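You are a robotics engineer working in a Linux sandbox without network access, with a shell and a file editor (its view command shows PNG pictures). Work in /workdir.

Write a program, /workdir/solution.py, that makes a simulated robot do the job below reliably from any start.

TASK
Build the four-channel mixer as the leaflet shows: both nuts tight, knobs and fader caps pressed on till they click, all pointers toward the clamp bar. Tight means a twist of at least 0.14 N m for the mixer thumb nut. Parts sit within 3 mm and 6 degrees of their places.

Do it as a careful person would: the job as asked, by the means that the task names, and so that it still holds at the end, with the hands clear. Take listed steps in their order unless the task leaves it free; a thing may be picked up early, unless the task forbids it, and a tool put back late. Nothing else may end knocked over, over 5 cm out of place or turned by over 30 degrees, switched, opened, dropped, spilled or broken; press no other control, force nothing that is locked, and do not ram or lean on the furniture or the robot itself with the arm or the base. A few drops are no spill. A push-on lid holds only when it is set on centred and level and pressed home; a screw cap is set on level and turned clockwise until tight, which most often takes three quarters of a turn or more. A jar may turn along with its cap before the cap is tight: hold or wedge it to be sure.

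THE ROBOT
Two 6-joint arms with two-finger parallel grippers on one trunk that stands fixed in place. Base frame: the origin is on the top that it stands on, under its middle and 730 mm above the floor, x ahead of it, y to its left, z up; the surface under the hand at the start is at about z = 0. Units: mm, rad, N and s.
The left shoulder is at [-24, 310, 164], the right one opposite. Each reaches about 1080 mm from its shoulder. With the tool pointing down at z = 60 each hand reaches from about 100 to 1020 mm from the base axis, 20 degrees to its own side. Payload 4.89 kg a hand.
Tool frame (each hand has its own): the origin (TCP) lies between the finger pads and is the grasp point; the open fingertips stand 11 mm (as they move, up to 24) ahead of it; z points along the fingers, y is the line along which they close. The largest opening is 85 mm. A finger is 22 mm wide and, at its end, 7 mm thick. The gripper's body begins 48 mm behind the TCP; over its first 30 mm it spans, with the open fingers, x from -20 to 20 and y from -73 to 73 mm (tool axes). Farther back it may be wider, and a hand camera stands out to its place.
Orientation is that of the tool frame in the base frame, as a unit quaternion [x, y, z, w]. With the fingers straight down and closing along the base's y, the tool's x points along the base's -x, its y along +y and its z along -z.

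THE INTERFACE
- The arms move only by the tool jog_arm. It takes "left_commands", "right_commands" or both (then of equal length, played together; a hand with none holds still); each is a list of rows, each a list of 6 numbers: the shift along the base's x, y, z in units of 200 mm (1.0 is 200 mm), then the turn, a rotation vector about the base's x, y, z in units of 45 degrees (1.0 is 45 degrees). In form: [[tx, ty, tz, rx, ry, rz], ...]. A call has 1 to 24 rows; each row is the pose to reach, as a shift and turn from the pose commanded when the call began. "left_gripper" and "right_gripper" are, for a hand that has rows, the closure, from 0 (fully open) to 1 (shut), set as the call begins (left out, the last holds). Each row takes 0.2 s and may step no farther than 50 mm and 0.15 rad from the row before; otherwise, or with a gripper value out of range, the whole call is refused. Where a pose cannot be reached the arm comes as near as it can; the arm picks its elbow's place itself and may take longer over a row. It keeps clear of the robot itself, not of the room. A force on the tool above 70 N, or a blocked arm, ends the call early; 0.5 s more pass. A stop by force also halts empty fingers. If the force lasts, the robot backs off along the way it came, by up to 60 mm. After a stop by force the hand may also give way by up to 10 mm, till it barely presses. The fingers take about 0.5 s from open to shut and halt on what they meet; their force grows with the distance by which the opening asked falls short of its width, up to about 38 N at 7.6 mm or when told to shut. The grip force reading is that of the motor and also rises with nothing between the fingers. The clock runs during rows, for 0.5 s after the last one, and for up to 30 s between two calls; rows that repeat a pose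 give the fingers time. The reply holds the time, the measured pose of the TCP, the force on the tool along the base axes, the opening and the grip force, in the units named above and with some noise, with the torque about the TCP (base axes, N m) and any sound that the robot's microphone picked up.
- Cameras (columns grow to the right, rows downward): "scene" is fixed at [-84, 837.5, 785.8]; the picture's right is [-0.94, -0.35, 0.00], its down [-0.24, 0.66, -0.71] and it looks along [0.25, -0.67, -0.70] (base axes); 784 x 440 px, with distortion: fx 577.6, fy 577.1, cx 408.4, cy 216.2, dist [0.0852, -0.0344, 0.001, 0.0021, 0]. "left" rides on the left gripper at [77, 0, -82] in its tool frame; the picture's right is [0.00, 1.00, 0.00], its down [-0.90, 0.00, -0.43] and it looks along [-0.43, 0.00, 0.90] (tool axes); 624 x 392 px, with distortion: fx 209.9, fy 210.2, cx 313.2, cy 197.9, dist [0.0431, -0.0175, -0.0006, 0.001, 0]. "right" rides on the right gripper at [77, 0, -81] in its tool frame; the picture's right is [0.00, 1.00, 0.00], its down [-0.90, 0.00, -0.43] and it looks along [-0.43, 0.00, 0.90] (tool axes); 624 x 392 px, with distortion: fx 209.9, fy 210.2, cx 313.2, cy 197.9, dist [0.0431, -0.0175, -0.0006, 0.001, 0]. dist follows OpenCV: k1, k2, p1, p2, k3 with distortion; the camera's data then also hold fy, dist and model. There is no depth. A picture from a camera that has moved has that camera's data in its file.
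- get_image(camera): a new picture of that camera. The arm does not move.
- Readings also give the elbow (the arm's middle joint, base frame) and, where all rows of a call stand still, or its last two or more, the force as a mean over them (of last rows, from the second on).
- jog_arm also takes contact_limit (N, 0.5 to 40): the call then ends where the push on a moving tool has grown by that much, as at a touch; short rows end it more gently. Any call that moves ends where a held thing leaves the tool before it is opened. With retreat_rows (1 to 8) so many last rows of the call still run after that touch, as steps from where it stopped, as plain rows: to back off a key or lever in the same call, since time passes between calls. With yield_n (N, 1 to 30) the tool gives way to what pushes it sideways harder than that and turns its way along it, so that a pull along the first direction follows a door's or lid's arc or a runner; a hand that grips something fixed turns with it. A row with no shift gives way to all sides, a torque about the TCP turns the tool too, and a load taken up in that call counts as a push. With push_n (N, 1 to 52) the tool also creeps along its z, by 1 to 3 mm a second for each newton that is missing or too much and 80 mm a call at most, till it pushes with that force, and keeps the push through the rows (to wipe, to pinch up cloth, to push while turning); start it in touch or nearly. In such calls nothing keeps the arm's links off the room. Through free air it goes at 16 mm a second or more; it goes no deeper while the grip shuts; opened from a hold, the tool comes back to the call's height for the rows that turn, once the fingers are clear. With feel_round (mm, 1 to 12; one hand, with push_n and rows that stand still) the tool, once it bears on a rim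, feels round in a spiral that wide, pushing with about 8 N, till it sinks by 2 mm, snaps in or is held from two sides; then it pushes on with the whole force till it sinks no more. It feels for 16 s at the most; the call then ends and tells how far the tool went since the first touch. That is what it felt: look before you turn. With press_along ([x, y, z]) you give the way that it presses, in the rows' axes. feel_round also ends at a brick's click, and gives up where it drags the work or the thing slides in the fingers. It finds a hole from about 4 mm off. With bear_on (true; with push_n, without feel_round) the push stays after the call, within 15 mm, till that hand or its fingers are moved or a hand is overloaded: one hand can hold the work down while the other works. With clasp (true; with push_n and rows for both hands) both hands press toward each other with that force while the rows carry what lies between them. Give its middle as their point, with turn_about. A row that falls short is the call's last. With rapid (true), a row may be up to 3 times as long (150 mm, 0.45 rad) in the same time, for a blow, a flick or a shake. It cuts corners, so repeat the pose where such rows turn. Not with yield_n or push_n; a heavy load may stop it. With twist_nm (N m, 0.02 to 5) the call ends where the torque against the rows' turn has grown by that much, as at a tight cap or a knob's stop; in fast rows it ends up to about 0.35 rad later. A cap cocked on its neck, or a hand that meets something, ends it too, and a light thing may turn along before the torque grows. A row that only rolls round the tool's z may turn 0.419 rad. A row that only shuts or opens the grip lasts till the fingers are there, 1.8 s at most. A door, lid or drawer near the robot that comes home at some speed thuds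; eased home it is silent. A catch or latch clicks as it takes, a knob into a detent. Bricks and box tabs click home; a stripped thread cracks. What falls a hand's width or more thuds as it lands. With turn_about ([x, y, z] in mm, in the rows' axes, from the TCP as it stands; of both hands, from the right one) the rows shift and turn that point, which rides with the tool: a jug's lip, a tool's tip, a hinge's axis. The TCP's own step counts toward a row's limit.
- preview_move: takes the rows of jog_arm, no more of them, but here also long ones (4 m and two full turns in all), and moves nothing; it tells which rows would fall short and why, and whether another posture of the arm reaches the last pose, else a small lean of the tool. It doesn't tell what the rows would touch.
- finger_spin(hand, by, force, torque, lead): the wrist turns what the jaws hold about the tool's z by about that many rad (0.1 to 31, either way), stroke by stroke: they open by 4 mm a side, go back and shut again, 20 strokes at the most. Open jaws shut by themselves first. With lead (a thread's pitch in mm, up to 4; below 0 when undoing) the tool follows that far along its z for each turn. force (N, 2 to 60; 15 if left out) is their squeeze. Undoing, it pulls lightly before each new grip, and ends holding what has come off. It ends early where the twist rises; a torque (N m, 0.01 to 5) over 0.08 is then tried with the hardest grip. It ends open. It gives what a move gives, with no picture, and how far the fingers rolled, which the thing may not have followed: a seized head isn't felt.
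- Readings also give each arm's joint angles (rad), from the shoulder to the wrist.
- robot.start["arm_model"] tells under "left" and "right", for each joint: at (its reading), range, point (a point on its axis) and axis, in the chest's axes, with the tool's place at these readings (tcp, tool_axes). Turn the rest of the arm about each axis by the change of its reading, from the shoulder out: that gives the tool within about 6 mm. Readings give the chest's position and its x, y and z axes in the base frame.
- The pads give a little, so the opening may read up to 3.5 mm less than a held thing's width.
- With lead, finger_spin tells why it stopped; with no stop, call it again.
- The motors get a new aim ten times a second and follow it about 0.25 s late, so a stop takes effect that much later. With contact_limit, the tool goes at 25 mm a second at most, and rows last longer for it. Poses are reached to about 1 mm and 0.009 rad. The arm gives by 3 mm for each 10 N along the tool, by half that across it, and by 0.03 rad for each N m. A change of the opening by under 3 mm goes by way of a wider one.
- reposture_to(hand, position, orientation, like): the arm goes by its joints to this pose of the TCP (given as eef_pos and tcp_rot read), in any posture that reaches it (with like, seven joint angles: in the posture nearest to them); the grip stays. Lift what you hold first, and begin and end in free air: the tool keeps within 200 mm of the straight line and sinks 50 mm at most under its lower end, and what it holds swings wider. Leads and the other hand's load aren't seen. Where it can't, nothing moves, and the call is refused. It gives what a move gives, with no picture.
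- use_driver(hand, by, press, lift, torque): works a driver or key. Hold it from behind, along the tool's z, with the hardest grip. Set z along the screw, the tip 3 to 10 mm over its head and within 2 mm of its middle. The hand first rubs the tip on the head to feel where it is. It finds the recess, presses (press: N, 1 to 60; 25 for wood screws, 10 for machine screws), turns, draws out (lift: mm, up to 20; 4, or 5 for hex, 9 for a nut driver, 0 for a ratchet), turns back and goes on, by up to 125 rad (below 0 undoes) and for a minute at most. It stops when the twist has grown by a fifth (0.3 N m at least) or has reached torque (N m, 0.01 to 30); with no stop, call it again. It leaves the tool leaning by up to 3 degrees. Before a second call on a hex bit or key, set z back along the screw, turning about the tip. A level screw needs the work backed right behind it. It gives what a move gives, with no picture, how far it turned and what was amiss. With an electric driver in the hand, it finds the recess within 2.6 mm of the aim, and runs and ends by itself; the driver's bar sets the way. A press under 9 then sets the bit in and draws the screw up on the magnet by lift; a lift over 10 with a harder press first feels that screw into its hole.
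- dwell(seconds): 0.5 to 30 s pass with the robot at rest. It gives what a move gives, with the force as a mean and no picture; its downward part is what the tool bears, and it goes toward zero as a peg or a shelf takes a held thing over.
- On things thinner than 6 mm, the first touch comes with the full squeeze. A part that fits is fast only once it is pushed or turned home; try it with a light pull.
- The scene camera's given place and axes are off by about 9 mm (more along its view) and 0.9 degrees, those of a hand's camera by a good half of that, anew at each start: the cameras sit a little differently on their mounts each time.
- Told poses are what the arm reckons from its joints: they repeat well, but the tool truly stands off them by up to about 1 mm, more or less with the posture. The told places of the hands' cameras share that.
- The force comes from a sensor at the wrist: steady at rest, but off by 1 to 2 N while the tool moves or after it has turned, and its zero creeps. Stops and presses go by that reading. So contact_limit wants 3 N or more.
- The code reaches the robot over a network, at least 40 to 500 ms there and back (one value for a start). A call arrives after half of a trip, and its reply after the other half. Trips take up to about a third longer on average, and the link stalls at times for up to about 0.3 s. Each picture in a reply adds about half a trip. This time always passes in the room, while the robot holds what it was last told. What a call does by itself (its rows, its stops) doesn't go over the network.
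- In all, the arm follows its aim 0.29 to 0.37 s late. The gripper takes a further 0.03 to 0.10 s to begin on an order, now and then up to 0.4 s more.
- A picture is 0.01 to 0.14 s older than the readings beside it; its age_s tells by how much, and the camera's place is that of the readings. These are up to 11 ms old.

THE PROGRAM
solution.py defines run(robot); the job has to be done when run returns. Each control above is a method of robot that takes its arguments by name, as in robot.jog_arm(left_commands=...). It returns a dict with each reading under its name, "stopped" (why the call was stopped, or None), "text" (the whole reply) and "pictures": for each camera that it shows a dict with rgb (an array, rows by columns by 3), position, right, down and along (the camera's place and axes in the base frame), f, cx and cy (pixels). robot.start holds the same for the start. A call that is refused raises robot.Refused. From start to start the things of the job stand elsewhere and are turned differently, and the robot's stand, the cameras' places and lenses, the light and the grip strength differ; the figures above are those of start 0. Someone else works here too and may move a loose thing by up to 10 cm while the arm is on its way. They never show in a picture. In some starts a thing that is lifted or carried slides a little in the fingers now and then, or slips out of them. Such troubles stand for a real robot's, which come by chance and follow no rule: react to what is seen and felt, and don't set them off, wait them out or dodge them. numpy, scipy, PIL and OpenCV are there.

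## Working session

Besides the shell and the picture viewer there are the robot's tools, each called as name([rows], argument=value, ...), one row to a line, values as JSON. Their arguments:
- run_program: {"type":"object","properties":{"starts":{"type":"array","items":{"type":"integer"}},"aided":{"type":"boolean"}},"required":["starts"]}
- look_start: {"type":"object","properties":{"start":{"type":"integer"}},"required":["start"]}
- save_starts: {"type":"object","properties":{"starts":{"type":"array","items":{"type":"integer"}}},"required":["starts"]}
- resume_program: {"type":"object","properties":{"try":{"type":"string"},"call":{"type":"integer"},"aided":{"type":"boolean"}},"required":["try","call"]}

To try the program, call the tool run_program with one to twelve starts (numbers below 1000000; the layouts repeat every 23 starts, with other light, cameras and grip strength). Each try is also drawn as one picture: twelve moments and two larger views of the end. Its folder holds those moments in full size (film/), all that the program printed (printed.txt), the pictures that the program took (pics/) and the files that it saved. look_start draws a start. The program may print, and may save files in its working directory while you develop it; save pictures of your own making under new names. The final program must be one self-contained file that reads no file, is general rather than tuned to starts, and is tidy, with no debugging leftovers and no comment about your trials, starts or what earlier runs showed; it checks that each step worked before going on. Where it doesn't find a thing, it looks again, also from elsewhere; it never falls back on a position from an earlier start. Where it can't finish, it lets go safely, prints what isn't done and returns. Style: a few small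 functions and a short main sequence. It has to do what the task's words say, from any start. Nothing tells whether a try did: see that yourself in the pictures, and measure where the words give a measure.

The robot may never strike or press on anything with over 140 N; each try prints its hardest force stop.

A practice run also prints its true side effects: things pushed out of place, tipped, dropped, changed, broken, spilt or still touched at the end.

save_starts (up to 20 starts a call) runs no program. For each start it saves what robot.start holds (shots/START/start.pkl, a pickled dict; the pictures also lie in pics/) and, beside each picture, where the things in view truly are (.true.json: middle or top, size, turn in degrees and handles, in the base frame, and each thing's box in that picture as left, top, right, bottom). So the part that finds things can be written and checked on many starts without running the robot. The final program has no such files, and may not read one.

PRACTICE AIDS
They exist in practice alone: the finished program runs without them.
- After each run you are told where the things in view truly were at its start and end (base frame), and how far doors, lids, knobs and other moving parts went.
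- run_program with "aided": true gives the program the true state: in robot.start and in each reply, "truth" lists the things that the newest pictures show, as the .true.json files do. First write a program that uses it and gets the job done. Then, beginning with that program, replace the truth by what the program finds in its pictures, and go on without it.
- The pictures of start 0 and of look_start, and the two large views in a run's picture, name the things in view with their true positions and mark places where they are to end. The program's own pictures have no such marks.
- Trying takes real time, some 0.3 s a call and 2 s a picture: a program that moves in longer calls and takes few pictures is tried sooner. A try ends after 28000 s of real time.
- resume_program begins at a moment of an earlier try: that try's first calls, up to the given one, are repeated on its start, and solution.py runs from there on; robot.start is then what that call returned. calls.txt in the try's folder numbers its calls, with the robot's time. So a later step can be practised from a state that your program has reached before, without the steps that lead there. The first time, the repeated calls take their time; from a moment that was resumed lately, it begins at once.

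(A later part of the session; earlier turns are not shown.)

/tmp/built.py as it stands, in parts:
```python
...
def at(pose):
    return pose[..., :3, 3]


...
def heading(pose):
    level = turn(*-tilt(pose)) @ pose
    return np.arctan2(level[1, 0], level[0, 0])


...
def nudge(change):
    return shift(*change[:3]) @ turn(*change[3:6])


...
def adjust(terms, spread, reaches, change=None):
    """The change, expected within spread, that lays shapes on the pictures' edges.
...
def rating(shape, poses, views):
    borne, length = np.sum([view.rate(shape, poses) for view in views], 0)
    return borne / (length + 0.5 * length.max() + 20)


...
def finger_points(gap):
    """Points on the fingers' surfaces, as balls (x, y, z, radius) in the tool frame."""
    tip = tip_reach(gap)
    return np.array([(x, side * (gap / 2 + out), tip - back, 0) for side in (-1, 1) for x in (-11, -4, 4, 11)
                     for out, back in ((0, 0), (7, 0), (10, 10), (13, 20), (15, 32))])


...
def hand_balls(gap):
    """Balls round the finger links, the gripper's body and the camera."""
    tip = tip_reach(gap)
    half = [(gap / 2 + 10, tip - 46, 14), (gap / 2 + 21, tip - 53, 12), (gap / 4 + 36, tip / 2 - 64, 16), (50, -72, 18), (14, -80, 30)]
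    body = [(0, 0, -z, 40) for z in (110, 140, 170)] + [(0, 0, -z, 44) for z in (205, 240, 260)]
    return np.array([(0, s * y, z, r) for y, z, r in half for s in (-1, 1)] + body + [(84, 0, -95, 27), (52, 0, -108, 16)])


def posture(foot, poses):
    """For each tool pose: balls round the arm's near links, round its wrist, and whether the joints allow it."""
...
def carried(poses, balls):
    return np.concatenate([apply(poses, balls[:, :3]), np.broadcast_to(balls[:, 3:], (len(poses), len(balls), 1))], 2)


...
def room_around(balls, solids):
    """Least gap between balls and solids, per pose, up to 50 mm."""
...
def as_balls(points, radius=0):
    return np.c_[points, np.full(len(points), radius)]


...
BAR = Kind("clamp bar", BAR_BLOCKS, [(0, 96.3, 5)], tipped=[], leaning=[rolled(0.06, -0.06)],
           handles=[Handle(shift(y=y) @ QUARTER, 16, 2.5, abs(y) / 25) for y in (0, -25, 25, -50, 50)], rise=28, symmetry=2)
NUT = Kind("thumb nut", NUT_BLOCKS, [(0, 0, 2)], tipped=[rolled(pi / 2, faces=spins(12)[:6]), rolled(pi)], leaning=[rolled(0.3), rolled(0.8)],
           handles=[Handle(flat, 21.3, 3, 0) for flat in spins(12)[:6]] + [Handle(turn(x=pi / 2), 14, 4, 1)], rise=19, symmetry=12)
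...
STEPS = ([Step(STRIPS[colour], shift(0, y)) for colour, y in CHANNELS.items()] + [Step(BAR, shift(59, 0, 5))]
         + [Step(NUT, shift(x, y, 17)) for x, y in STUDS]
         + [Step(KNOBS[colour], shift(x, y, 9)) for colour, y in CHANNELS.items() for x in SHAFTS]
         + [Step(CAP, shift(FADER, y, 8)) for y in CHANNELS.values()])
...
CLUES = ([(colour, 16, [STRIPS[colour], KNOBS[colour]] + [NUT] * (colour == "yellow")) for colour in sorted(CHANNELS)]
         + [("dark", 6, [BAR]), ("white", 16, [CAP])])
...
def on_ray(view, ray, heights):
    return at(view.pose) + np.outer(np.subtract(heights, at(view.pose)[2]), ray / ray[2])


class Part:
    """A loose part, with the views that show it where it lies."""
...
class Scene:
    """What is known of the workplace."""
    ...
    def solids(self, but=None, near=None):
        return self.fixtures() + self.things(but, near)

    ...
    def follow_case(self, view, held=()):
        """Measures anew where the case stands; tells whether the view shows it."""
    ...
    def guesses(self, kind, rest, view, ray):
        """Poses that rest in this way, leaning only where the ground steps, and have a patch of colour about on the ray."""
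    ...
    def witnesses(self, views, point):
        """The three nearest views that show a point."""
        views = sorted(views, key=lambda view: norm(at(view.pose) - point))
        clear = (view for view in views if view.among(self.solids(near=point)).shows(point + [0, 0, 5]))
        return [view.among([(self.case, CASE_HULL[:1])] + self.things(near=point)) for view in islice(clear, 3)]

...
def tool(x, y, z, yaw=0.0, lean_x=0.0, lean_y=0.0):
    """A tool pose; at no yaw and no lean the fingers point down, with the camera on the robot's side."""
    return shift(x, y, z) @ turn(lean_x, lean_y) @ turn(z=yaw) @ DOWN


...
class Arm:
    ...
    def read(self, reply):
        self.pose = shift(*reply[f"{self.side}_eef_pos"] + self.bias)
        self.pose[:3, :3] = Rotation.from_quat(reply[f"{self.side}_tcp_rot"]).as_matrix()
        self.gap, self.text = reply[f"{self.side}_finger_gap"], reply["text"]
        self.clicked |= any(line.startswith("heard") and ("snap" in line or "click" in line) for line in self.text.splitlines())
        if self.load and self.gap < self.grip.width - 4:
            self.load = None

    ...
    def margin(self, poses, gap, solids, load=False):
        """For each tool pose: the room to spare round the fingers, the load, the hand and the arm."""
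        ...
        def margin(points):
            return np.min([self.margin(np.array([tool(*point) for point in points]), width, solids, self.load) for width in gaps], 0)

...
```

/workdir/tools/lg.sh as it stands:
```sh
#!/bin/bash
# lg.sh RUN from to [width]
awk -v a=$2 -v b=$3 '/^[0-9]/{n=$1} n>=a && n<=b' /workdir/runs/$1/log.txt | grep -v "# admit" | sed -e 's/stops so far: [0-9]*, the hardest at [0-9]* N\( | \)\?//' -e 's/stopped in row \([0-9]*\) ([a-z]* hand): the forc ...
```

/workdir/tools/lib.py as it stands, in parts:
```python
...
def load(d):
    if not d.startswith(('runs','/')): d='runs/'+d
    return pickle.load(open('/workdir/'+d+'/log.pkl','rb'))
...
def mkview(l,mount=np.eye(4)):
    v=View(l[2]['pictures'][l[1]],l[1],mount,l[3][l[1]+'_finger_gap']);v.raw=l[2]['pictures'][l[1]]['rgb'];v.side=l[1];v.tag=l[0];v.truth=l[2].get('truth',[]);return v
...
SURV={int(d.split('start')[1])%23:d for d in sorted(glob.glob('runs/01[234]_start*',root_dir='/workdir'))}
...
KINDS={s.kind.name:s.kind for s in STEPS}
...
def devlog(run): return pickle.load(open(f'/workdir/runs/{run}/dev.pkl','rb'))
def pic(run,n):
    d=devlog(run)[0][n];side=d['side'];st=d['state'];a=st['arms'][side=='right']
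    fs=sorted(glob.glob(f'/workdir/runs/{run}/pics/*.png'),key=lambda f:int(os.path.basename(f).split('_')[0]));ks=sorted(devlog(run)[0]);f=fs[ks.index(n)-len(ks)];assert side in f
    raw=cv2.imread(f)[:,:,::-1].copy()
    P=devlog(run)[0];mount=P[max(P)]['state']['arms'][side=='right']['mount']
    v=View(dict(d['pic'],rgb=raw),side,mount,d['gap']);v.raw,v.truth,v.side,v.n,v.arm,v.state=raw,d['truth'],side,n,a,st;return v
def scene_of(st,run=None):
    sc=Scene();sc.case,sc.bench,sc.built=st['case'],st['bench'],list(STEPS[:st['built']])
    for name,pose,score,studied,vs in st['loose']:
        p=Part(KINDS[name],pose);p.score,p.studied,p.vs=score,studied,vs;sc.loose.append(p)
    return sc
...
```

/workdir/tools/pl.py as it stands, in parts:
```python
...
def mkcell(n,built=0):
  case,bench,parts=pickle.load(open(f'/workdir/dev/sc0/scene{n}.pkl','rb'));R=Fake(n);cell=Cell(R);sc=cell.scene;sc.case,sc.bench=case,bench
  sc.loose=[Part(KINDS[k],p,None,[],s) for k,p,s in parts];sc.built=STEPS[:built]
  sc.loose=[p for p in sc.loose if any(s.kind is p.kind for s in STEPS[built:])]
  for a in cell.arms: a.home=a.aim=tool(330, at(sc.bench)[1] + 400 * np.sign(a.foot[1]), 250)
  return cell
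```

```bash
cd /workdir; tools/lg.sh 018_start0 93 139 230 | grep -v "let_go\|PIC"; echo; tools/lg.sh 018_start16 133 176 200 | grep -v "let_go\|PIC"
```

```text
   # follow_case True 293.4 32.2 0.14 
   # sits_right OK E(0.5 0.2 -0.1 y0.1 T0) 
   # build_in OK 
=== STEP 4 clamp bar call 93 t 171.8
   # plan clamp bar [216.5 -230.0 14.0 y0 t0] s0.68 E(-0.5 0.0 0.0 y0.3 T0) right w16 o28 c2.0 [216.4 -229.2 40.1 y-90 t15] -> [296.8 -291.4 14.5 y-54 t0] 
94 178s l fetch>come_down>go>go g=0.0 n=10 [330.5 432.0 250.4 y0 t0] gap 0.0 F [-0.2, -0.1, -0.1] Tz 0.01 
95 180s r fetch>come_down>go g=28.0 n=7 [215.3 -229.6 75.5 y-90 t15] gap 27.9 F [-2.2, 5.8, -0.1] Tz 0.06 
   # review clamp bar [216.5 -230.0 14.0 y0 t0] s0.68 E(-0.5 0.0 0.0 y0.3 T0) -> True missing [] 
97 182s r fetch>come_down n=1 [217.6 -228.4 62.0 y-90 t15] gap 27.9 F [-1.9, 5.9, 0.3] Tz 0.06 
98 184s r fetch cl=8 n=2 [217.4 -228.6 40.5 y-90 t15] gap 27.9 F [0.1, 0.1, 0.2] Tz -0.02 
99 185s r fetch g=0.0 n=1 [217.4 -228.6 40.6 y-90 t15] gap 16.1 F [-1.2, 0.2, 2.8] Tz -0.17 
100 186s r fetch n=2 [217.8 -228.5 75.7 y-90 t15] gap 16.1 F [-0.2, -0.3, -1.5] Tz 0.0 
   # fetch OK 
101 190s r set_down>go n=12 [297.9 -290.6 60.8 y-144 t15] gap 16.1 F [-1.2, 1.6, -0.9] Tz 0.05 
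   # measure_hold True [ 4.61  0.18 26.77] [-0.   0.  -0.2] [296.0 -292.4 33.8 y-54 t0] E(-0.0 -1.4 -0.2 y0.1 T0) 
103 192s r set_down cl=4 n=2 [297.7 -290.8 40.5 y-144 t15] gap 16.1 F [0.7, 0.1, 0.3] Tz -0.04 CONTACT r2
   # plan clamp bar [296.0 -292.4 14.5 y-54 t0] s1.00 E(-0.0 -1.4 -19.5 y0.1 T0) right w16 o28 c0.4 [295.9 -292.4 37.0 y-144 t0] -> place 
106 196s r fetch>come_down>go g=28.0 n=2 [296.3 -292.1 73.1 y-144 t0] gap 27.9 F [-0.1, 0.1, 0.6] Tz 0.0 
   # review clamp bar [296.0 -292.4 14.5 y-54 t0] s1.00 E(-0.0 -0.4 0.5 y0.1 T0) -> True missing [] 
108 198s r fetch>come_down n=1 [296.4 -292.1 57.8 y-144 t0] gap 27.9 F [0.0, 0.4, 1.2] Tz -0.01 
109 200s r fetch cl=8 n=2 [296.4 -292.0 35.8 y-144 t0] gap 27.9 F [-0.1, 0.0, -0.1] Tz 0.0 
110 201s r fetch g=0.0 n=1 [295.6 -291.8 36.0 y-144 t0] gap 16.1 F [-0.3, -0.1, -0.3] Tz -0.02 
111 202s r fetch n=2 [295.3 -291.8 72.6 y-144 t0] gap 6.4 F [0.0, -0.2, -0.9] Tz -0.01 
   # fetch FAILED 
112 203s r find>go g=0.0 n=10 [296.5 -291.6 73.8 y-141 t1] gap 0.0 F [-0.3, 0.1, -0.5] Tz 0.01 stopped in row 2 (right hand): the held thing left the tool
113 206s r find>go g=0.0 n=9 [430.3 -307.5 189.2 y-0 t0] gap 0.0 F [2.7, -7.6, -1.4] Tz 0.04 
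   # plan clamp bar [296.1 -289.9 17.7 y-54 t9] s0.72 E(1.1 0.1 3.7 y1.4 T0) right w16 o28 c0.7 [299.4 -290.0 39.9 y36 t9] -> place 
115 208s r fetch>come_down>go g=28.0 n=5 [299.5 -289.8 75.7 y36 t8] gap 27.9 F [4.7, -10.3, -1.3] Tz -0.14 
   # review clamp bar [296.1 -289.9 17.7 y-54 t9] s0.72 E(1.1 0.1 3.7 y1.4 T0) -> True missing [] 
   # fetch FAILED 
   # plan clamp bar [294.6 -289.8 12.2 y-55 t5] s0.74 E(-0.4 0.2 -1.8 y0.3 T0) right w16 o28 c1.6 [295.7 -291.8 39.1 y35 t5] -> [296.8 -291.4 14.5 y-54 t0] 
117 213s r fetch>come_down>go g=28.0 n=2 [295.5 -292.4 74.6 y36 t5] gap 27.9 F [4.1, -9.7, -1.1] Tz 0.06 
   # review clamp bar [294.6 -289.8 12.2 y-55 t5] s0.74 E(-0.4 0.2 -1.8 y0.3 T0) -> True missing [] 
119 215s r fetch>come_down n=1 [296.5 -292.0 61.6 y36 t7] gap 27.9 F [3.6, -10.3, -0.9] Tz 0.03 
120 216s r fetch cl=8 n=2 [295.9 -292.0 39.5 y36 t7] gap 27.9 F [0.3, 0.3, -0.1] Tz 0.01 
121 218s r fetch g=0.0 n=1 [295.8 -292.1 39.7 y35 t7] gap 16.5 F [0.1, 0.2, 0.8] Tz -0.03 
122 219s r fetch n=2 [296.0 -291.9 75.5 y35 t7] gap 16.1 F [0.3, 0.4, -1.6] Tz 0.0 
   # fetch OK 
123 220s r set_down>go n=2 [296.7 -291.8 61.6 y36 t0] gap 16.1 F [0.5, 0.5, -0.7] Tz 0.0 
   # measure_hold True [-0.93  0.17 26.92] [ 0.   0.  -0.1] [296.9 -291.1 35.2 y-54 t0] E(-0.1 0.9 -0.8 y0.1 T7) 
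125 222s r set_down cl=4 n=2 [296.9 -291.6 40.7 y36 t0] gap 16.1 F [-1.7, -0.2, 3.5] Tz -0.13 
   # plan clamp bar [296.9 -291.1 14.5 y-54 t0] s1.00 E(-0.1 0.9 -21.5 y0.1 T7) right w16 o28 c0.4 [296.9 -291.1 37.0 y36 t0] -> place 
128 226s r fetch>come_down>go g=28.0 n=2 [297.4 -290.4 72.3 y36 t0] gap 27.9 F [0.1, 0.1, -0.2] Tz -0.01 
   # review clamp bar [296.9 -291.1 14.5 y-54 t0] s1.00 E(-0.1 0.9 0.5 y0.1 T0) -> True missing [] 
130 228s r fetch>come_down n=1 [298.1 -292.2 57.4 y36 t0] gap 27.9 F [0.3, -0.4, -0.1] Tz 0.0 
131 230s r fetch cl=8 n=2 [297.2 -292.4 35.9 y36 t0] gap 27.9 F [-0.2, 0.4, 0.1] Tz 0.0 
132 231s r fetch g=0.0 n=1 [297.1 -292.4 36.1 y36 t0] gap 16.1 F [0.3, 0.2, 0.7] Tz -0.04 
133 232s r fetch n=2 [297.9 -292.0 71.6 y36 t0] gap 16.1 F [0.3, 0.2, -1.5] Tz -0.01 
   # fetch OK 
134 236s r line_up>go n=12 [352.5 32.2 109.6 y90 t0] gap 16.1 F [1.1, -3.0, -0.9] Tz 0.02 
   # measure_hold True [-1.19  0.13 22.42] [-0.   0.  -0.3] [352.4 33.1 86.8 y0 t0] E(0.4 1.1 -0.2 y0.3 T0) 
   # follow_case True 293.1 32.1 0.14 
136 237s r line_up n=1 [352.0 30.5 104.7 y90 t0] gap 16.1 F [1.3, -3.4, -1.0] Tz 0.02 
   # line_up [352.2 31.0 81.3 y90 t0] 
137 239s r lay_in>lower cl=4 n=2 [353.0 31.6 81.1 y90 t0] gap 16.1 F [-0.2, 0.3, 1.8] Tz 0.01 
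   # lay_in OK 

   # follow_case True 291.9 -18.4 -0.07 
   # sits_right OK E(-1.2 -0.3 -0.0 y-0.1 T0) 
   # build_in OK 
=== STEP 4 clamp bar call 133 t 259.4
   # plan clamp bar [446.7 -368.5 5.0 y1 t0] s0.61 E(-0.3 0.5 -0.0 y0.4 T0) right w16 o28 c2.9 [442.9 -368.6 30.4 y-89 t9] -> [356.8 -336.8 14.4 y-29 t0] 
134 266s l fetch>come_down>go>go g=0.0 n=11 [330.2 381.8 250.2 y-0 t0] gap 0.0 F [0.0, -8.7, 4.4] Tz 0.05 
135 268s r fetch>come_down>go g=28.0 n=7 [442.9 -369.0 66.5 y-89 t9] gap 28.1 F [1.6, 0.2, 2.4] Tz -0.06 
   # review clamp bar [446.7 -368.5 5.0 y1 t0] s0.61 E(-0.3 0.5 -0.0 y0.4 T0) -> True missing [] 
137 270s r fetch>come_down n=1 [443.6 -369.0 52.4 y-89 t9] gap 28.1 F [2.3, -0.4, 1.9] Tz -0.04 
138 272s r fetch cl=8 n=2 [443.4 -368.9 30.3 y-89 t9] gap 28.1 F [0.1, -0.4, 0.7] Tz 0.01 
139 273s r fetch g=0.0 n=1 [444.2 -369.0 33.2 y-89 t9] gap 0.0 F [1.4, -0.6, 7.2] Tz -0.01 
   # fetch FAILED 
   # plan clamp bar [447.1 -369.3 5.0 y1 t0] s0.69 E(0.1 -0.3 -0.0 y0.3 T0) right w16 o28 c2.9 [443.2 -369.4 30.4 y91 t9] -> [356.8 -336.8 14.4 y-29 t0] 
142 282s r fetch>come_down>go g=28.0 n=11 [443.2 -368.9 66.0 y91 t9] gap 28.1 F [-3.5, 1.0, -5.0] Tz 0.04 
   # review clamp bar [447.1 -369.3 5.0 y1 t0] s0.69 E(-15.9 -0.3 -0.0 y2.3 T0) -> True missing [] 
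   # fetch FAILED 
   # plan clamp bar [457.7 -368.6 5.0 y2 t0] s0.38 E(-5.3 0.4 -0.0 y3.1 T0) right w16 o28 c3.8 [453.9 -368.7 30.4 y92 t9] -> [356.8 -336.8 14.4 y-29 t0] 
144 287s r fetch>come_down>go g=28.0 n=2 [454.6 -368.7 66.0 y92 t8] gap 28.1 F [-3.6, -0.1, -5.1] Tz 0.07 
   # review clamp bar [457.7 -368.6 5.0 y2 t0] s0.38 E(-5.3 0.4 -0.0 y3.1 T0) -> True missing [] 
   # fetch FAILED 
   # plan clamp bar [463.1 -368.6 5.0 y-1 t0] s0.69 E(0.1 0.4 -0.0 y-0.1 T0) right w0 o0 c1.8 [469.5 -371.0 37.2 y0 t14] -> [433.1 -420.5 5.0 y-1 t0] (19s cpu)
146 310s r drag>come_down>go g=0.0 n=10 [469.3 -371.0 73.3 y0 t14] gap 0.0 F [-1.8, 0.3, -2.4] Tz 0.08 
   # review clamp bar [463.1 -368.6 5.0 y-1 t0] s0.69 E(0.1 0.4 -0.0 y-0.1 T0) -> True missing [] 
148 312s r drag>come_down n=1 [470.4 -370.8 59.6 y0 t15] gap 0.0 F [-1.2, 0.6, -1.8] Tz 0.06 
149 314s r drag cl=4 n=2 [469.7 -370.7 35.8 y0 t15] gap 0.0 F [0.0, -0.1, 0.1] Tz 0.0 CONTACT r2
150 318s r drag push_n=8 n=12 [441.7 -422.3 35.9 y-0 t15] gap 0.0 F [1.0, 2.5, 6.8] Tz 0.0 
151 319s r drag g=50.0 n=3 [440.7 -423.3 79.1 y0 t15] gap 50.4 F [-0.5, -0.4, -1.3] Tz 0.01 
   # review clamp bar [433.1 -420.5 5.0 y-1 t0] s1.00 E(-1.9 -22.5 -0.0 y-0.1 T0) -> True missing [] 
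   # plan clamp bar [434.1 -414.2 5.0 y-1 t0] s0.41 E(-0.9 -16.2 0.0 y0.1 T0) right w16 o28 c1.0 [434.1 -414.2 27.4 y-91 t0] -> place 
153 322s r fetch>come_down>go g=28.0 n=7 [434.6 -414.7 63.8 y-91 t0] gap 28.3 F [0.2, -0.6, 2.3] Tz -0.03 
   # review clamp bar [434.1 -414.2 5.0 y-1 t0] s0.41 E(-0.9 -16.2 0.0 y0.1 T0) -> True missing [] 
155 324s r fetch>come_down n=1 [434.1 -413.9 48.5 y-91 t0] gap 28.3 F [0.9, -0.1, 2.4] Tz -0.04 
156 326s r fetch cl=8 n=2 [433.7 -413.5 27.3 y-91 t0] gap 28.3 F [0.4, -1.1, -0.8] Tz -0.01 
157 327s r fetch g=0.0 n=1 [433.6 -413.5 27.3 y-91 t0] gap 16.1 F [0.2, 0.4, -0.3] Tz -0.02 
158 329s r fetch n=2 [433.4 -413.4 62.3 y-91 t0] gap 16.1 F [0.0, -0.3, -1.6] Tz -0.03 
   # fetch OK 
159 332s r line_up>go n=13 [350.5 -17.9 108.9 y-90 t0] gap 16.1 F [0.1, -0.7, -0.7] Tz -0.01 
   # measure_hold True [15.2   0.05 22.42] [-0.   0.  -0.1] [350.1 -2.9 86.6 y0 t0] E(-0.9 0.1 -0.4 y0.0 T0) 
   # follow_case True 291.8 -18.5 0.15 
161 334s r line_up>go n=2 [351.0 -33.5 109.3 y-90 t0] gap 16.1 F [-0.3, 0.3, -0.5] Tz -0.02 
   # measure_hold True [15.18  0.04 22.42] [ 0.  -0.   0.1] [350.8 -18.4 87.2 y-0 t0] E(-0.2 -0.4 0.2 y-0.0 T0) 
   # follow_case True 292.2 -18.7 0.08 
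163 336s r line_up n=1 [352.2 -33.2 104.2 y-90 t0] gap 16.1 F [-0.5, 0.5, -0.1] Tz -0.01 
   # line_up [351.2 -33.9 81.3 y-90 t0] 
164 338s r lay_in>lower cl=4 n=2 [351.3 -34.0 97.5 y-90 t0] gap 16.1 F [0.2, -0.7, -2.5] Tz -0.01 CONTACT r2
165 339s r lay_in>lower cl=4 n=2 [351.4 -34.2 95.6 y-90 t0] gap 16.1 F [-0.1, 0.3, 0.0] Tz 0.01 CONTACT r2
166 341s r lay_in>lower cl=4 n=2 [351.2 -33.8 88.8 y-90 t1] gap 16.1 F [0.7, 0.3, 1.9] Tz 0.02 CONTACT r2
167 342s r lay_in>lower cl=4 n=2 [351.5 -33.8 88.7 y-90 t0] gap 16.1 F [-0.5, -0.4, 1.8] Tz 0.03 CONTACT r2
168 347s r lay_in>feel_in push_n=10 feel_round=3 n=2 [351.9 -33.2 80.7 y-90 t3] gap 16.1 F [0.8, 0.5, 1.8] Tz 0.13 the right: [0.4, 0.7, -8.0] | stopped in row 2 (right hand): it sank and bears again,
   # lay_in OK 
   # follow_case True 292.1 -18.8 0.10 
   # sits_right OK E(-0.9 0.3 -0.1 y0.1 T0) 
   # build_in OK 
=== STEP 5 thumb nut call 171 t 349.8
   # plan thumb nut [460.6 -224.8 7.0 y153 t0] s0.73 E(-0.4 0.2 -0.0 y-4.5 T0) right w21.3 o33.3 c1.1 [460.6 -224.8 28.7 y-27 t0] -> place 
172 353s r fetch>come_down>go g=33.3 n=8 [460.1 -224.8 63.9 y-28 t0] gap 33.3 F [-1.6, 0.4, -1.6] Tz 0.03 
   # review thumb nut [460.6 -224.8 7.0 y153 t0] s0.73 E(-0.4 0.2 -0.0 y-4.5 T0) -> True missing [] 
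   # fetch FAILED 
   # plan thumb nut [461.1 -225.0 7.0 y139 t0] s0.74 E(0.1 0.0 -0.0 y11.8 T0) right w21.3 o33.3 c0.9 [461.1 -225.0 28.7 y-11 t0] -> place 
174 356s r fetch>come_down>go g=33.3 n=2 [462.0 -225.4 65.1 y-11 t0] gap 33.3 F [-1.4, 0.1, -2.4] Tz 0.03 
   # review thumb nut [461.1 -225.0 7.0 y139 t0] s0.74 E(0.1 0.0 -0.0 y11.8 T0) -> True missing [] 
176 358s r fetch>come_down n=2 [461.3 -224.7 50.6 y-19 t0] gap 33.3 F [-1.1, -0.3, -1.6] Tz 0.04 
```

```bash
cd /workdir; awk '/^[0-9]/{n=$1} n>=214' runs/018_start7/log.txt | grep "admit\|# plan\|fetch g=\|review" | cut -c1-170 | head -50; tools/lg.sh 018_start16 66 120 190 | grep "# plan\|fetch g=\|FAILED\|measure\|set_down cl\|left the"; tools/lg.sh 018_start7 185 209 130 | awk 'NR%2==0' | head -12
```

```text
   # admit thumb nut [385.6 70.2 13.6 y-105 t70] s0.36 E(far) 
   # review thumb nut [385.6 70.2 13.6 y-105 t70] s0.36 E(far) -> False missing ['thumb nut'] (9s cpu)
   # admit thumb nut [390.4 -34.3 31.3 y172 t10] s0.43 E(far) 
   # plan thumb nut [390.4 -34.3 31.3 y172 t10] s0.43 E(far) right w21.3 o33.3 c1.3 [392.2 -35.4 52.9 y-7 t6] -> [133.0 93.3 6.8 y166 t0] (6s cpu)
   # admit thumb nut [385.0 -43.1 17.6 y105 t65] s0.36 E(far) 
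   # review thumb nut [390.4 -34.3 31.3 y172 t10] s0.43 E(far) -> True missing [] 
   # review thumb nut [385.0 -43.1 17.6 y165 t65] s0.36 E(far) -> False missing ['thumb nut'] (5s cpu)
   # admit thumb nut [515.5 -363.1 8.8 y88 t49] s0.46 E(far) 
   # review thumb nut [515.5 -363.1 8.8 y88 t49] s0.46 E(far) -> False missing ['thumb nut'] 
   # admit thumb nut [231.0 -86.9 22.1 y-172 t41] s0.41 E(far) 
   # review thumb nut [231.0 -86.9 22.1 y-172 t41] s0.41 E(far) -> False missing ['thumb nut'] (7s cpu)
   # admit thumb nut [515.6 -365.5 8.5 y98 t49] s0.46 E(far) 
   # review thumb nut [515.6 -365.5 8.5 y98 t49] s0.46 E(far) -> False missing ['thumb nut'] 
   # admit thumb nut [384.7 -114.5 18.0 y66 t69] s0.42 E(far) 
   # review thumb nut [384.7 -114.5 18.0 y66 t69] s0.42 E(far) -> False missing ['thumb nut'] (4s cpu)
   # admit thumb nut [509.8 -363.0 15.3 y129 t49] s0.47 E(far) 
   # review thumb nut [509.8 -363.0 15.3 y129 t49] s0.47 E(far) -> False missing ['thumb nut'] 
   # admit thumb nut [374.0 92.9 20.7 y-145 t34] s0.39 E(far) 
   # review thumb nut [374.0 92.9 20.7 y-145 t34] s0.39 E(far) -> False missing ['thumb nut'] (5s cpu)
   # admit thumb nut [508.1 -362.2 17.2 y101 t49] s0.45 E(far) 
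   # review thumb nut [508.1 -362.2 17.2 y101 t49] s0.45 E(far) -> False missing ['thumb nut'] (4s cpu)
   # admit thumb nut [373.2 95.6 24.8 y-128 t35] s0.42 E(far) 
   # review thumb nut [373.2 95.6 24.8 y-128 t35] s0.42 E(far) -> False missing ['thumb nut'] (3s cpu)
   # admit thumb nut [513.8 -364.5 10.6 y77 t49] s0.45 E(far) 
   # review thumb nut [513.8 -364.5 10.6 y77 t49] s0.45 E(far) -> False missing ['thumb nut'] 
   # plan green strip [313.0 431.3 18.6 y-180 t84] s0.63 E(0.1 -0.6 -0.3 y0.0 T83) left w34 o46 c4.9 [331.1 412.4 36.3 y0 t6] -> [133.6 100.0 18.3 y95 t84] (5s cpu)
75 150s l fetch g=0.0 n=1 [331.0 412.5 36.9 y0 t7] gap 34.1 F [-0.2, -0.4, 0.1] Tz -0.02 
   # measure_hold True [13.48 16.6  28.22] [-0.2 -5.9 -0.4] [134.6 95.3 30.0 y90 t84] E(0.7 -5.5 -7.9 y0.0 T83) 
80 160s l set_down cl=4 n=2 [116.2 82.4 42.3 y-85 t9] gap 34.1 F [-0.3, 0.5, -0.3] Tz -0.01 CONTACT r2
   # plan green strip [133.2 101.2 18.6 y95 t84] s0.60 E(-0.7 -0.5 -0.3 y0.0 T83) left w8 o20 c4.0 [159.2 42.1 39.4 y5 t24] -> [288.3 311.2 42.7 y160 t0] 
91 182s l fetch g=0.0 n=1 [159.5 42.2 39.2 y5 t23] gap 8.1 F [-0.2, 0.5, 0.2] Tz -0.01 
   # measure_hold True [12.52 62.05 27.49] [ 0.   0.  -0.1] [287.5 310.2 61.4 y161 t0] E(-1.5 -2.8 -0.6 y0.8 T4) 
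95 192s l set_down cl=4 n=2 [340.8 273.2 67.2 y71 t60] gap 8.1 F [-0.6, 0.4, 1.3] Tz -0.07 CONTACT r2
   # plan green strip [287.5 310.2 42.7 y161 t0] s1.00 E(-1.5 -2.8 -19.3 y0.8 T4) left w37 o49 c0.6 [287.5 310.2 60.6 y-19 t0] -> place 
102 204s l fetch g=0.0 n=1 [290.1 314.5 61.0 y-20 t0] gap 37.2 F [0.3, 0.2, 0.1] Tz 0.0 
104 209s l line_up>go n=24 [290.6 253.8 118.2 y-48 t0] gap 0.0 F [-0.2, 1.9, -2.8] Tz 0.0 stopped in row 8 (left hand): the held thing left the tool
   # line_up FAILED 
   # build_in FAILED 
   # plan green strip [289.2 313.9 43.0 y160 t0] s0.75 E(-0.8 -1.1 -0.0 y0.3 T0) left w37 o49 c0.5 [289.2 313.9 60.9 y-20 t0] -> place 
111 220s l fetch g=0.0 n=1 [290.1 314.6 61.6 y-20 t0] gap 36.9 F [0.0, -0.3, 0.1] Tz 0.0 
   # measure_hold True [ 0.29  0.03 17.89] [ 0.  -0.   0.1] [292.8 -37.5 97.1 y-0 t0] E(-0.3 -0.4 1.1 y-0.0 T1) 
   # plan blue strip [292.2 212.4 43.0 y-2 t0] s0.61 E(-0.8 -0.6 0.0 y-0.0 T0) left w37 o49 c0.5 [292.2 212.4 60.9 y178 t0] -> place 
186 418s r screw_on g=31.0 n=2 [355.1 129.0 96.2 y-108 t1] gap 30.9 F [0.2, -0.1, -1.9] Tz -0.05 
188 426s r screw_on g=19.0 n=16 [354.7 127.8 92.5 y-111 t0] gap 21.2 F [0.0, -0.1, -1.5] Tz -0.02 
190 435s r screw_on g=19.0 n=16 [354.9 127.9 92.2 y-111 t0] gap 21.2 F [-0.3, -1.4, -2.0] Tz -0.03 
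192 443s r screw_on g=19.0 n=16 [355.0 127.6 92.0 y-111 t0] gap 21.2 F [0.2, -0.1, -1.8] Tz -0.04 
194 452s r screw_on g=19.0 n=16 [354.7 127.8 90.9 y-112 t0] gap 21.2 F [-0.4, -3.5, -0.9] Tz -0.02 
196 461s r screw_on g=19.0 n=16 [354.7 127.9 90.7 y-111 t0] gap 21.2 F [-0.5, 0.1, -2.0] Tz -0.02 
198 469s r screw_on g=19.0 n=16 [354.6 127.5 90.3 y-112 t0] gap 21.2 F [-0.5, -3.3, -1.3] Tz -0.02 
200 478s r screw_on g=19.0 n=16 [354.9 127.8 89.7 y-111 t0] gap 21.2 F [0.2, -0.1, -1.7] Tz -0.02 
202 487s r screw_on g=19.0 n=16 [354.8 127.8 89.4 y-111 t0] gap 21.2 F [0.1, 0.4, -2.0] Tz -0.03 
204 496s r screw_on g=19.0 n=16 [354.9 127.6 89.6 y-111 t0] gap 21.6 F [-0.2, -0.3, -2.0] Tz -0.02 
206 505s r screw_on g=19.0 n=16 [354.8 127.8 89.3 y-111 t0] gap 21.6 F [0.2, -0.1, -2.2] Tz 0.03 
208 514s r screw_on g=19.0 n=16 [354.8 127.8 89.3 y-111 t0] gap 21.6 F [0.3, 0.2, -1.7] Tz 0.05 
```

```bash
cd /workdir; cat tools/pl.py; cat > /tmp/t2.py <<'E'
exec(open('/workdir/tools/lib.py').read())
# stud position from the seated nuts
for run in ['018_start0','018_start16']:
    P=devlog(run)[0];ns=[n for n in sorted(P) if P[n]['state']['built']>=7]
    V=[]
    for n in ns:
        v=pic(run,n);sc=scene_of(v.state)
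        if norm(at(v.tool)[:2]-at(sc.case)[:2])>90: continue
        keep=sc.built;sc.built=[s for s in keep if s.kind not in (NUT,BAR)]
        sc.follow_case(v,[(sc.case@STEPS[4].place,BAR.shape.solids)]);v.case=sc.case;V.append(v)
    for st in STEPS[4:7]:
        T=[(v,st.kind.shape,lambda v,c:inv(v.pose)@v.case@st.place@nudge(c)) for v in V]
        print(run,len(V),st.kind.name,at(st.place)+adjust(T,[2,2,.01,.001,.001,.001],(4,3,2,2))[:3],at(st.place)+adjust(T,[2,2,2,.001,.001,.001],(4,3,2,2))[:3])
E
python /tmp/t2.py; grep -h "hand=right" runs/018_start{0,16}/log.txt runs/015*/log.txt | sed 's/stops so far.*N//' | cut -c1-210
```

```text
exec(open('/workdir/tools/fake.py').read().split("VERB=")[0])
def mkcell(n,built=0):
  case,bench,parts=pickle.load(open(f'/workdir/dev/sc0/scene{n}.pkl','rb'));R=Fake(n);cell=Cell(R);sc=cell.scene;sc.case,sc.bench=case,bench
  sc.loose=[Part(KINDS[k],p,None,[],s) for k,p,s in parts];sc.built=STEPS[:built]
  sc.loose=[p for p in sc.loose if any(s.kind is p.kind for s in STEPS[built:])]
  for a in cell.arms: a.home=a.aim=tool(330, at(sc.bench)[1] + 400 * np.sign(a.foot[1]), 250)
  return cell
018_start0 25 clamp bar [59.18  0.15  4.99] [59.21  0.15  4.73]
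018_start0 25 thumb nut [ 59.68 -96.41  17.  ] [ 59.63 -96.65  16.63]
018_start0 25 thumb nut [59.64 96.64 17.02] [59.55 96.52 17.28]
018_start16 24 clamp bar [60.06 -0.98  4.99] [60.05 -0.95  4.52]
018_start16 24 thumb nut [ 60.51 -97.11  17.  ] [ 60.58 -96.8   17.29]
018_start16 24 thumb nut [60.71 95.92 17.01] [60.58 95.7  17.41]
171 360s r screw_on hand=right by=4 force=20 torque=0.24 lead=0.8 [353.0 -63.8 88.8 y29 t0] gap 33.2 F [-1.6, 3.3, 0.6] Tz -0.04 fingers rolled: 0.349 | strokes: 2 | stopped: the twist at the wrist rose to the 
209 502s r screw_on hand=right by=4 force=20 torque=0.24 lead=0.8 [353.8 128.5 88.8 y111 t1] gap 31.9 F [1.8, -4.7, -0.8] Tz 0.03 fingers rolled: 0.157 | strokes: 2 | stopped: the twist at the wrist rose to the
204 474s r screw_on hand=right by=4 force=20 torque=0.24 lead=0.8 [352.4 -114.3 90.9 y36 t0] gap 32.5 F [-0.9, -0.9, -1.2] Tz 0.01 fingers rolled: 0.122 | strokes: 2 | stopped: the twist at the wrist rose to th
242 618s r screw_on hand=right by=4 force=20 torque=0.24 lead=0.8 [352.2 76.8 91.2 y37 t0] gap 33.5 F [0.3, 0.8, 0.3] Tz 0.01 fingers rolled: 0.332 | strokes: 2 | stopped: the twist at the wrist rose to the tor
231 498s r screw_on hand=right by=4 force=20 torque=0.24 lead=0.8 [352.9 -65.1 94.8 y-113 t1] gap 32.5 F [8.4, 0.7, -9.5] Tz 0.13 fingers rolled: 3.997 | strokes: 2
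232 525s r screw_on hand=right by=4 force=20 torque=0.24 lead=0.8 [352.5 -65.2 95.0 y18 t1] gap 32.5 F [4.0, 0.2, -4.2] Tz 0.05 fingers rolled: 3.997 | strokes: 3
233 543s r screw_on hand=right by=4 force=20 torque=0.24 lead=0.8 [352.6 -65.4 94.3 y-31 t1] gap 32.5 F [6.3, 1.0, -7.3] Tz 0.1 fingers rolled: 3.997 | strokes: 3
234 561s r screw_on hand=right by=4 force=20 torque=0.24 lead=0.8 [352.4 -65.5 93.5 y-79 t1] gap 32.5 F [8.9, 0.1, -8.4] Tz 0.15 fingers rolled: 3.997 | strokes: 3
153 372s r screw_on hand=right by=4 force=20 torque=0.24 lead=0.8 [352.7 -65.5 89.1 y36 t0] gap 32.3 F [0.0, -0.2, -2.9] Tz -0.09 fingers rolled: 3.997 | strokes: 5
154 384s r screw_on hand=right by=4 force=20 torque=0.24 lead=0.8 [352.6 -65.7 88.8 y32 t0] gap 32.3 F [0.1, -0.2, -3.0] Tz -0.09 fingers rolled: 0.0 | strokes: 2 | stopped: the twist at the wrist rose to the t
232 603s r screw_on hand=right by=4 force=20 torque=0.24 lead=0.8 [354.7 126.1 89.9 y23 t0] gap 12.8 F [-0.3, -0.1, -3.5] Tz -0.09 fingers rolled: 3.997 | strokes: 3
233 622s r screw_on hand=right by=4 force=20 torque=0.24 lead=0.8 [354.5 126.1 89.4 y-25 t0] gap 12.8 F [0.0, 0.7, -5.0] Tz -0.14 fingers rolled: 3.997 | strokes: 3
234 641s r screw_on hand=right by=4 force=20 torque=0.24 lead=0.8 [354.4 126.4 89.0 y-73 t0] gap 12.8 F [-0.3, 0.0, -6.8] Tz -0.19 fingers rolled: 3.997 | strokes: 2
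235 667s r screw_on hand=right by=4 force=20 torque=0.24 lead=0.8 [354.1 126.5 89.0 y59 t0] gap 12.8 F [0.0, 0.5, -2.1] Tz -0.06 fingers rolled: 3.997 | strokes: 3
```

```bash
cd /workdir; cp -r src src_v1; cat > /tmp/t3.py <<'E'
exec(open('/workdir/tools/pl.py').read())
cell=mkcell(21,4);v=pic('018_start21',132);sc=scene_of(v.state);cell.scene.case,cell.scene.bench,cell.scene.loose=sc.case,sc.bench,sc.loose
p=[p for p in sc.loose if p.kind is BAR][0];arm=cell.arms[1]
print(at(sc.bench),heading(sc.bench))
for dz in (0,1,2,4,10): 
    P=tool(181,-199.2,34.8+dz)[None];print(dz,arm.margin(P,0,sc.solids(p)),room_around(carried(P,finger_points(0)),sc.solids(p)),room_around(carried(P,hand_balls(0)),sc.solids(p)),posture(arm.foot,P)[2])
E
python /tmp/t3.py; sed -n 1,200p tools/fake.py
```

```text
[294.04 -67.95  -0.  ] -0.001463235900003664
0 [-99.] [1.12] [23.66] [False]
1 [0.73] [1.93] [23.72] [ True]
2 [1.66] [2.86] [23.81] [ True]
4 [3.61] [4.81] [24.06] [ True]
10 [9.57] [10.77] [25.43] [ True]
exec(open('/workdir/tools/lib.py').read())
import traceback
class Refused(Exception): pass
class FV:
    def __init__(s,picture,side,mount,gap):
        s.told=told(picture);s.tool=s.told@inv(CAMERAS[side]);s.pose=s.told
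    def correct(s,m):pass
    def among(s,x):return s
class Fake:
    Refused=Refused
    def __init__(s,n):
        s.start=pickle.load(open(f'/workdir/shots/{n}/start.pkl','rb'));s.t=0;s.calls=0;s.pics=0
        s.P={k:told(s.start['pictures'][k])@inv(CAMERAS[k]) for k in('left','right')};s.gap={k:85 for k in s.P};s.width={k:0 for k in s.P}
        s.b={k:at(s.P[k])-s.start[k+'_eef_pos'] for k in s.P}
    def reply(s,text=''):
        r={'stopped':None,'text':text}
        for k in s.P: r[k+'_eef_pos']=list(at(s.P[k])-s.b[k]);r[k+'_tcp_rot']=list(Rotation.from_matrix(s.P[k][:3,:3]).as_quat());r[k+'_finger_gap']=s.gap[k]
        return r
    def jog_arm(s,**a):
        k='left' if 'left_commands' in a else 'right';rows=np.array(a[k+'_commands']);assert 1<=len(rows)<=24
        m=3 if a.get('rapid') else 1;last=s.P[k]
        for r in rows:
            P=turn(*r[3:]*pi/4)@s.P[k];P[:3,3]=at(s.P[k])+200*r[:3]
            w=rotvec(P@inv(last));roll=abs(unit(w)@last[:3,2])>0.9999
            if norm(at(P)-at(last))>50*m or norm(w)>(max(0.419*(roll and norm(at(P)-at(last))<0.2),0.15*m)): raise Refused(f'row {norm(at(P)-at(last))} {norm(w)} {a.keys()}')
            last=P
        s.P[k]=last;s.t+=0.2*len(rows)+0.7;s.calls+=1
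        if k+'_gripper' in a:
            g=85*(1-a[k+'_gripper']);assert 0<=a[k+'_gripper']<=1
            s.gap[k]=21.3 if abs(g-19)<.01 else max(g,s.width[k])
        return s.reply('heard: snap' if 'contact_limit' in a else '')
    def finger_spin(s,hand,**a): s.t+=20;return s.reply('rose to the torque')
    def get_image(s,camera):
        s.pics+=1;s.t+=.3;T=s.P[camera]@CAMERAS[camera]
        return {'pictures':{camera:dict(position=at(T),right=T[:3,0],down=T[:3,1],along=T[:3,2])}}
View=FV
VERB='-v' in sys.argv
for n in [int(a) for a in sys.argv[1:] if a!='-v']:
    case,bench,parts=pickle.load(open(f'/workdir/dev/sc0/scene{n%23}.pkl','rb'));R=Fake(n);out=[]
    if '_fetch' not in globals(): _fetch,_go,_plan=fetch,Arm.go,plan
    spot_case=lambda sc,v:case
    solve_mount=lambda *a:(case,np.eye(4))
    agreement=lambda *a:(1,100)
    fit=lambda shape,pose,*a:pose
    def search(sc,views,enough=0):
        if not sc.loose and not sc.built: sc.loose=[Part(KINDS[k],p,None,[],s) for k,p,s in parts]
    Scene.search=search;Scene.review=lambda sc,v,p:p;Scene.follow_case=lambda *a:True
    measure_hold=lambda *a:True
    sits_right=lambda *a:True
    def fetch(cell,part,grip):
        R.width[grip.arm.side]=grip.width;ok=_fetch(cell,part,grip);R.width[grip.arm.side]=0
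        if not ok: out.append(f'FETCHFAIL {part.kind.name}')
        return ok
    def go(arm,goal,gap=None):
        t=time.time();ok=_go(arm,goal,gap)
        if not ok: out.append(f'NOGO {arm.side} {np.round(arm.coordinates(arm.aim),1)} -> {np.round(arm.coordinates(goal),1)} m={arm.margin(goal[None],arm.gap if gap is None else gap,arm.scene.solids(),arm.load)} {traceback.extract_stack()[-2].name} {time.time()-t:.0f}s')
        elif time.time()-t>4: out.append(f'slow go {time.time()-t:.0f}')
        return ok
    Arm.go=go
    def plan(cell,part,step):
        t=time.time();m=_plan(cell,part,step)
        if VERB or not m or m.station is not None or time.time()-t>5:
            out.append(f'{step.kind.name} at {at(part.pose).round()} tilt {np.degrees(norm(tilt(part.pose))):.0f}: '+('NOPLAN' if not m else f'{m.grip.arm.side} w{m.grip.width} c{m.grip.cost:.1f} {np.round(m.grip.arm.coordinates(part.pose@m.grip.pose)[3:],2)} -> {"place" if m.station is None else np.round(m.grip.arm.coordinates(m.station.pose@m.grip.pose),2)}')+f' {time.time()-t:.0f}s')
        return m
    t0=time.time();print('==',n)
    try: run(R)
    except Exception: print(traceback.format_exc()[-900:])
    seen=[]
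    for o in out:
        if o not in seen: seen.append(o)
    print('   '+'\n   '.join(seen[:40 if VERB else 9]));print(f'   sim {R.t:.0f} calls {R.calls} pics {R.pics} cpu {time.time()-t0:.0f}',flush=True)
```

```bash
cd /workdir; cat > /tmp/t4.py <<'E'
exec(open('/workdir/tools/lib.py').read())
CAL,TR=pickle.load(open('dev/cal.pkl','rb'))
import cProfile
for s in map(int,sys.argv[1:]):
  L=load(SURV[s]);sc=Scene();sc.case,sc.bench,parts=pickle.load(open(f'dev/scene{s}.pkl','rb'))
  V=[mkview(l,CAL[s,l[1]][1]) for l in L if l[0]=='survey']
  known=[Part(KINDS[k],p) for k,p,_ in parts]
  for colour,size,kinds in CLUES:
    leads=sc.leads(V,colour,size);out=[]
    if colour in('red','green','blue'): print(s,colour,len(leads));continue
    for i,(view,ray) in enumerate(leads[:70]):
      hit=[p.kind for p in known if room_around(as_balls(on_ray(view,ray,np.arange(0,80,3)),3)[None],[p.solid])[0]<0]
      if hit and not set(hit)&set(kinds): out.append('_');continue
      if hit and hit[0].radius>20 and hit[0] is not BAR: out.append('s');continue
      best=-1;t=time.time()
      for kind in kinds:
        if kind.radius>20 and kind is not BAR: continue
        for rest in kind.rests:
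          poses=sc.guesses(kind,rest,view,ray)
          if len(poses):
            poses=poses[np.argsort(-rating(kind.sketch,poses,[view]))[:40]];seen=sc.witnesses(V,at(poses[0])) or [view]
            best=max(best,rating(kind.sketch,poses,seen).max()-rest.handicap/2)
      out.append(('*' if hit else '')+'%d'%(100*best))
    print(s,colour,len(leads),' '.join(out),'%.2f'%(time.time()-t),flush=True)
E
(python /tmp/t4.py 1 8 > /tmp/o1 & python /tmp/t4.py 6 4 > /tmp/o2; wait; cat /tmp/o1 /tmp/o2)
```

```text
1 blue 27
1 green 24
1 red 28
1 yellow 63 s *32 *32 *24 *32 *24 s s *32 *32 *31 *31 s s *28 s *23 s s *19 s s s s s s *13 s s s s s s s s s 4 s 7 12 7 7 8 5 5 6 5 3 6 _ 9 3 4 20 4 2 8 5 _ 3 _ 6 9 0.23
1 dark 267 *28 *37 _ *7 _ _ *37 _ *36 5 _ _ _ _ _ _ _ *36 _ *9 _ 16 _ _ _ _ _ _ _ _ _ _ _ _ _ _ _ _ _ 4 _ _ _ _ _ _ _ _ 12 _ _ _ _ 13 7 6 14 _ _ _ _ _ *20 _ _ 4 _ _ _ _ 0.04
1 white 209 _ _ _ _ _ _ _ _ _ _ _ _ _ _ _ _ 13 _ _ _ _ _ _ _ _ _ _ _ _ _ _ _ _ _ _ 10 *24 _ _ _ _ _ _ _ _ _ _ 9 *19 _ 6 _ _ _ 2 _ _ _ _ _ _ _ _ *22 _ _ _ _ _ _ 0.05
8 blue 21
8 green 22
8 red 33
8 yellow 56 *31 *32 *31 s *32 s *32 s *13 *20 *11 *32 s *23 s *31 s s s *28 s *19 s s s s *21 s *24 s *17 s s s *28 s *6 3 3 6 4 7 12 9 8 8 11 16 4 4 14 6 2 8 5 7 0.20
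8 dark 278 *39 *39 *37 _ *39 _ _ _ _ _ _ _ _ _ *39 _ 9 13 _ *37 _ _ _ 8 _ _ _ _ _ _ _ _ _ 9 _ 9 _ _ _ _ _ _ _ _ _ _ _ _ 6 _ _ _ _ _ _ _ 2 _ 7 _ _ _ _ 5 _ _ _ _ 11 _ 0.03
8 white 214 7 _ _ _ _ _ _ _ _ _ _ _ _ _ _ _ _ _ *31 12 _ _ _ _ _ _ _ 12 4 _ _ _ _ _ *26 _ _ _ *25 _ _ _ *11 _ _ 16 *16 _ 7 _ *29 _ _ _ _ _ _ 6 *25 _ _ _ _ _ 6 _ _ _ _ _ 0.05
6 blue 28
6 green 26
6 red 32
6 yellow 72 s *30 *29 s s s s *27 *11 s s s 20 *23 *18 *25 s s s s *34 s 17 *35 s s s s *35 16 *11 *15 s s *22 s s s 8 11 s 7 8 2 6 5 4 5 7 20 15 7 12 5 0 11 _ 13 4 _ 11 17 7 7 _ 5 6 5 18 4 0.16
6 dark 342 *27 *28 *29 _ _ *26 _ *9 _ *24 _ *27 _ _ _ _ _ _ _ _ _ _ _ _ _ 6 _ 8 9 _ 7 12 _ _ 9 14 _ _ _ _ _ _ 8 _ _ _ _ _ _ _ _ _ _ _ _ _ _ _ _ _ _ 6 _ 12 _ _ _ 5 _ _ 0.04
6 white 230 _ _ _ _ _ 22 _ _ _ _ _ _ _ _ _ _ _ _ _ _ _ *18 11 _ _ _ 17 _ _ _ _ _ *27 _ _ _ _ _ _ _ _ _ _ _ _ _ _ _ _ _ _ _ _ _ _ _ _ _ _ _ _ _ *27 _ _ _ _ _ *13 _ 0.06
4 blue 24
4 green 27
4 red 27
4 yellow 90 s s *32 s s *26 *29 s s s *32 s s *31 s s s s *29 s s s s *25 *18 *26 s *27 *25 *13 *21 s s *25 s *25 *11 *16 *23 *27 _ 8 5 6 4 7 *5 4 4 7 2 5 _ 6 _ 13 13 1 12 4 6 16 7 10 7 11 _ _ 10 19 0.17
4 dark 314 _ _ *40 *36 *41 _ _ _ _ _ 12 _ _ _ *39 *38 _ _ _ 11 _ _ _ 10 _ _ _ _ _ _ 14 _ _ _ 12 _ _ _ _ 8 _ 5 _ _ _ _ _ _ _ _ _ _ _ _ _ _ _ _ _ *41 _ _ _ _ _ _ *34 _ _ _ 0.04
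4 white 252 _ _ _ _ _ _ _ _ _ _ _ _ _ _ _ *22 _ _ _ *23 7 _ _ _ _ _ _ _ _ 12 _ _ *16 _ _ _ _ *23 _ _ _ _ _ _ *21 *21 _ 14 _ *18 _ _ *14 _ 8 _ _ _ _ _ _ _ _ _ _ 4 _ _ *14 _ 0.05
```

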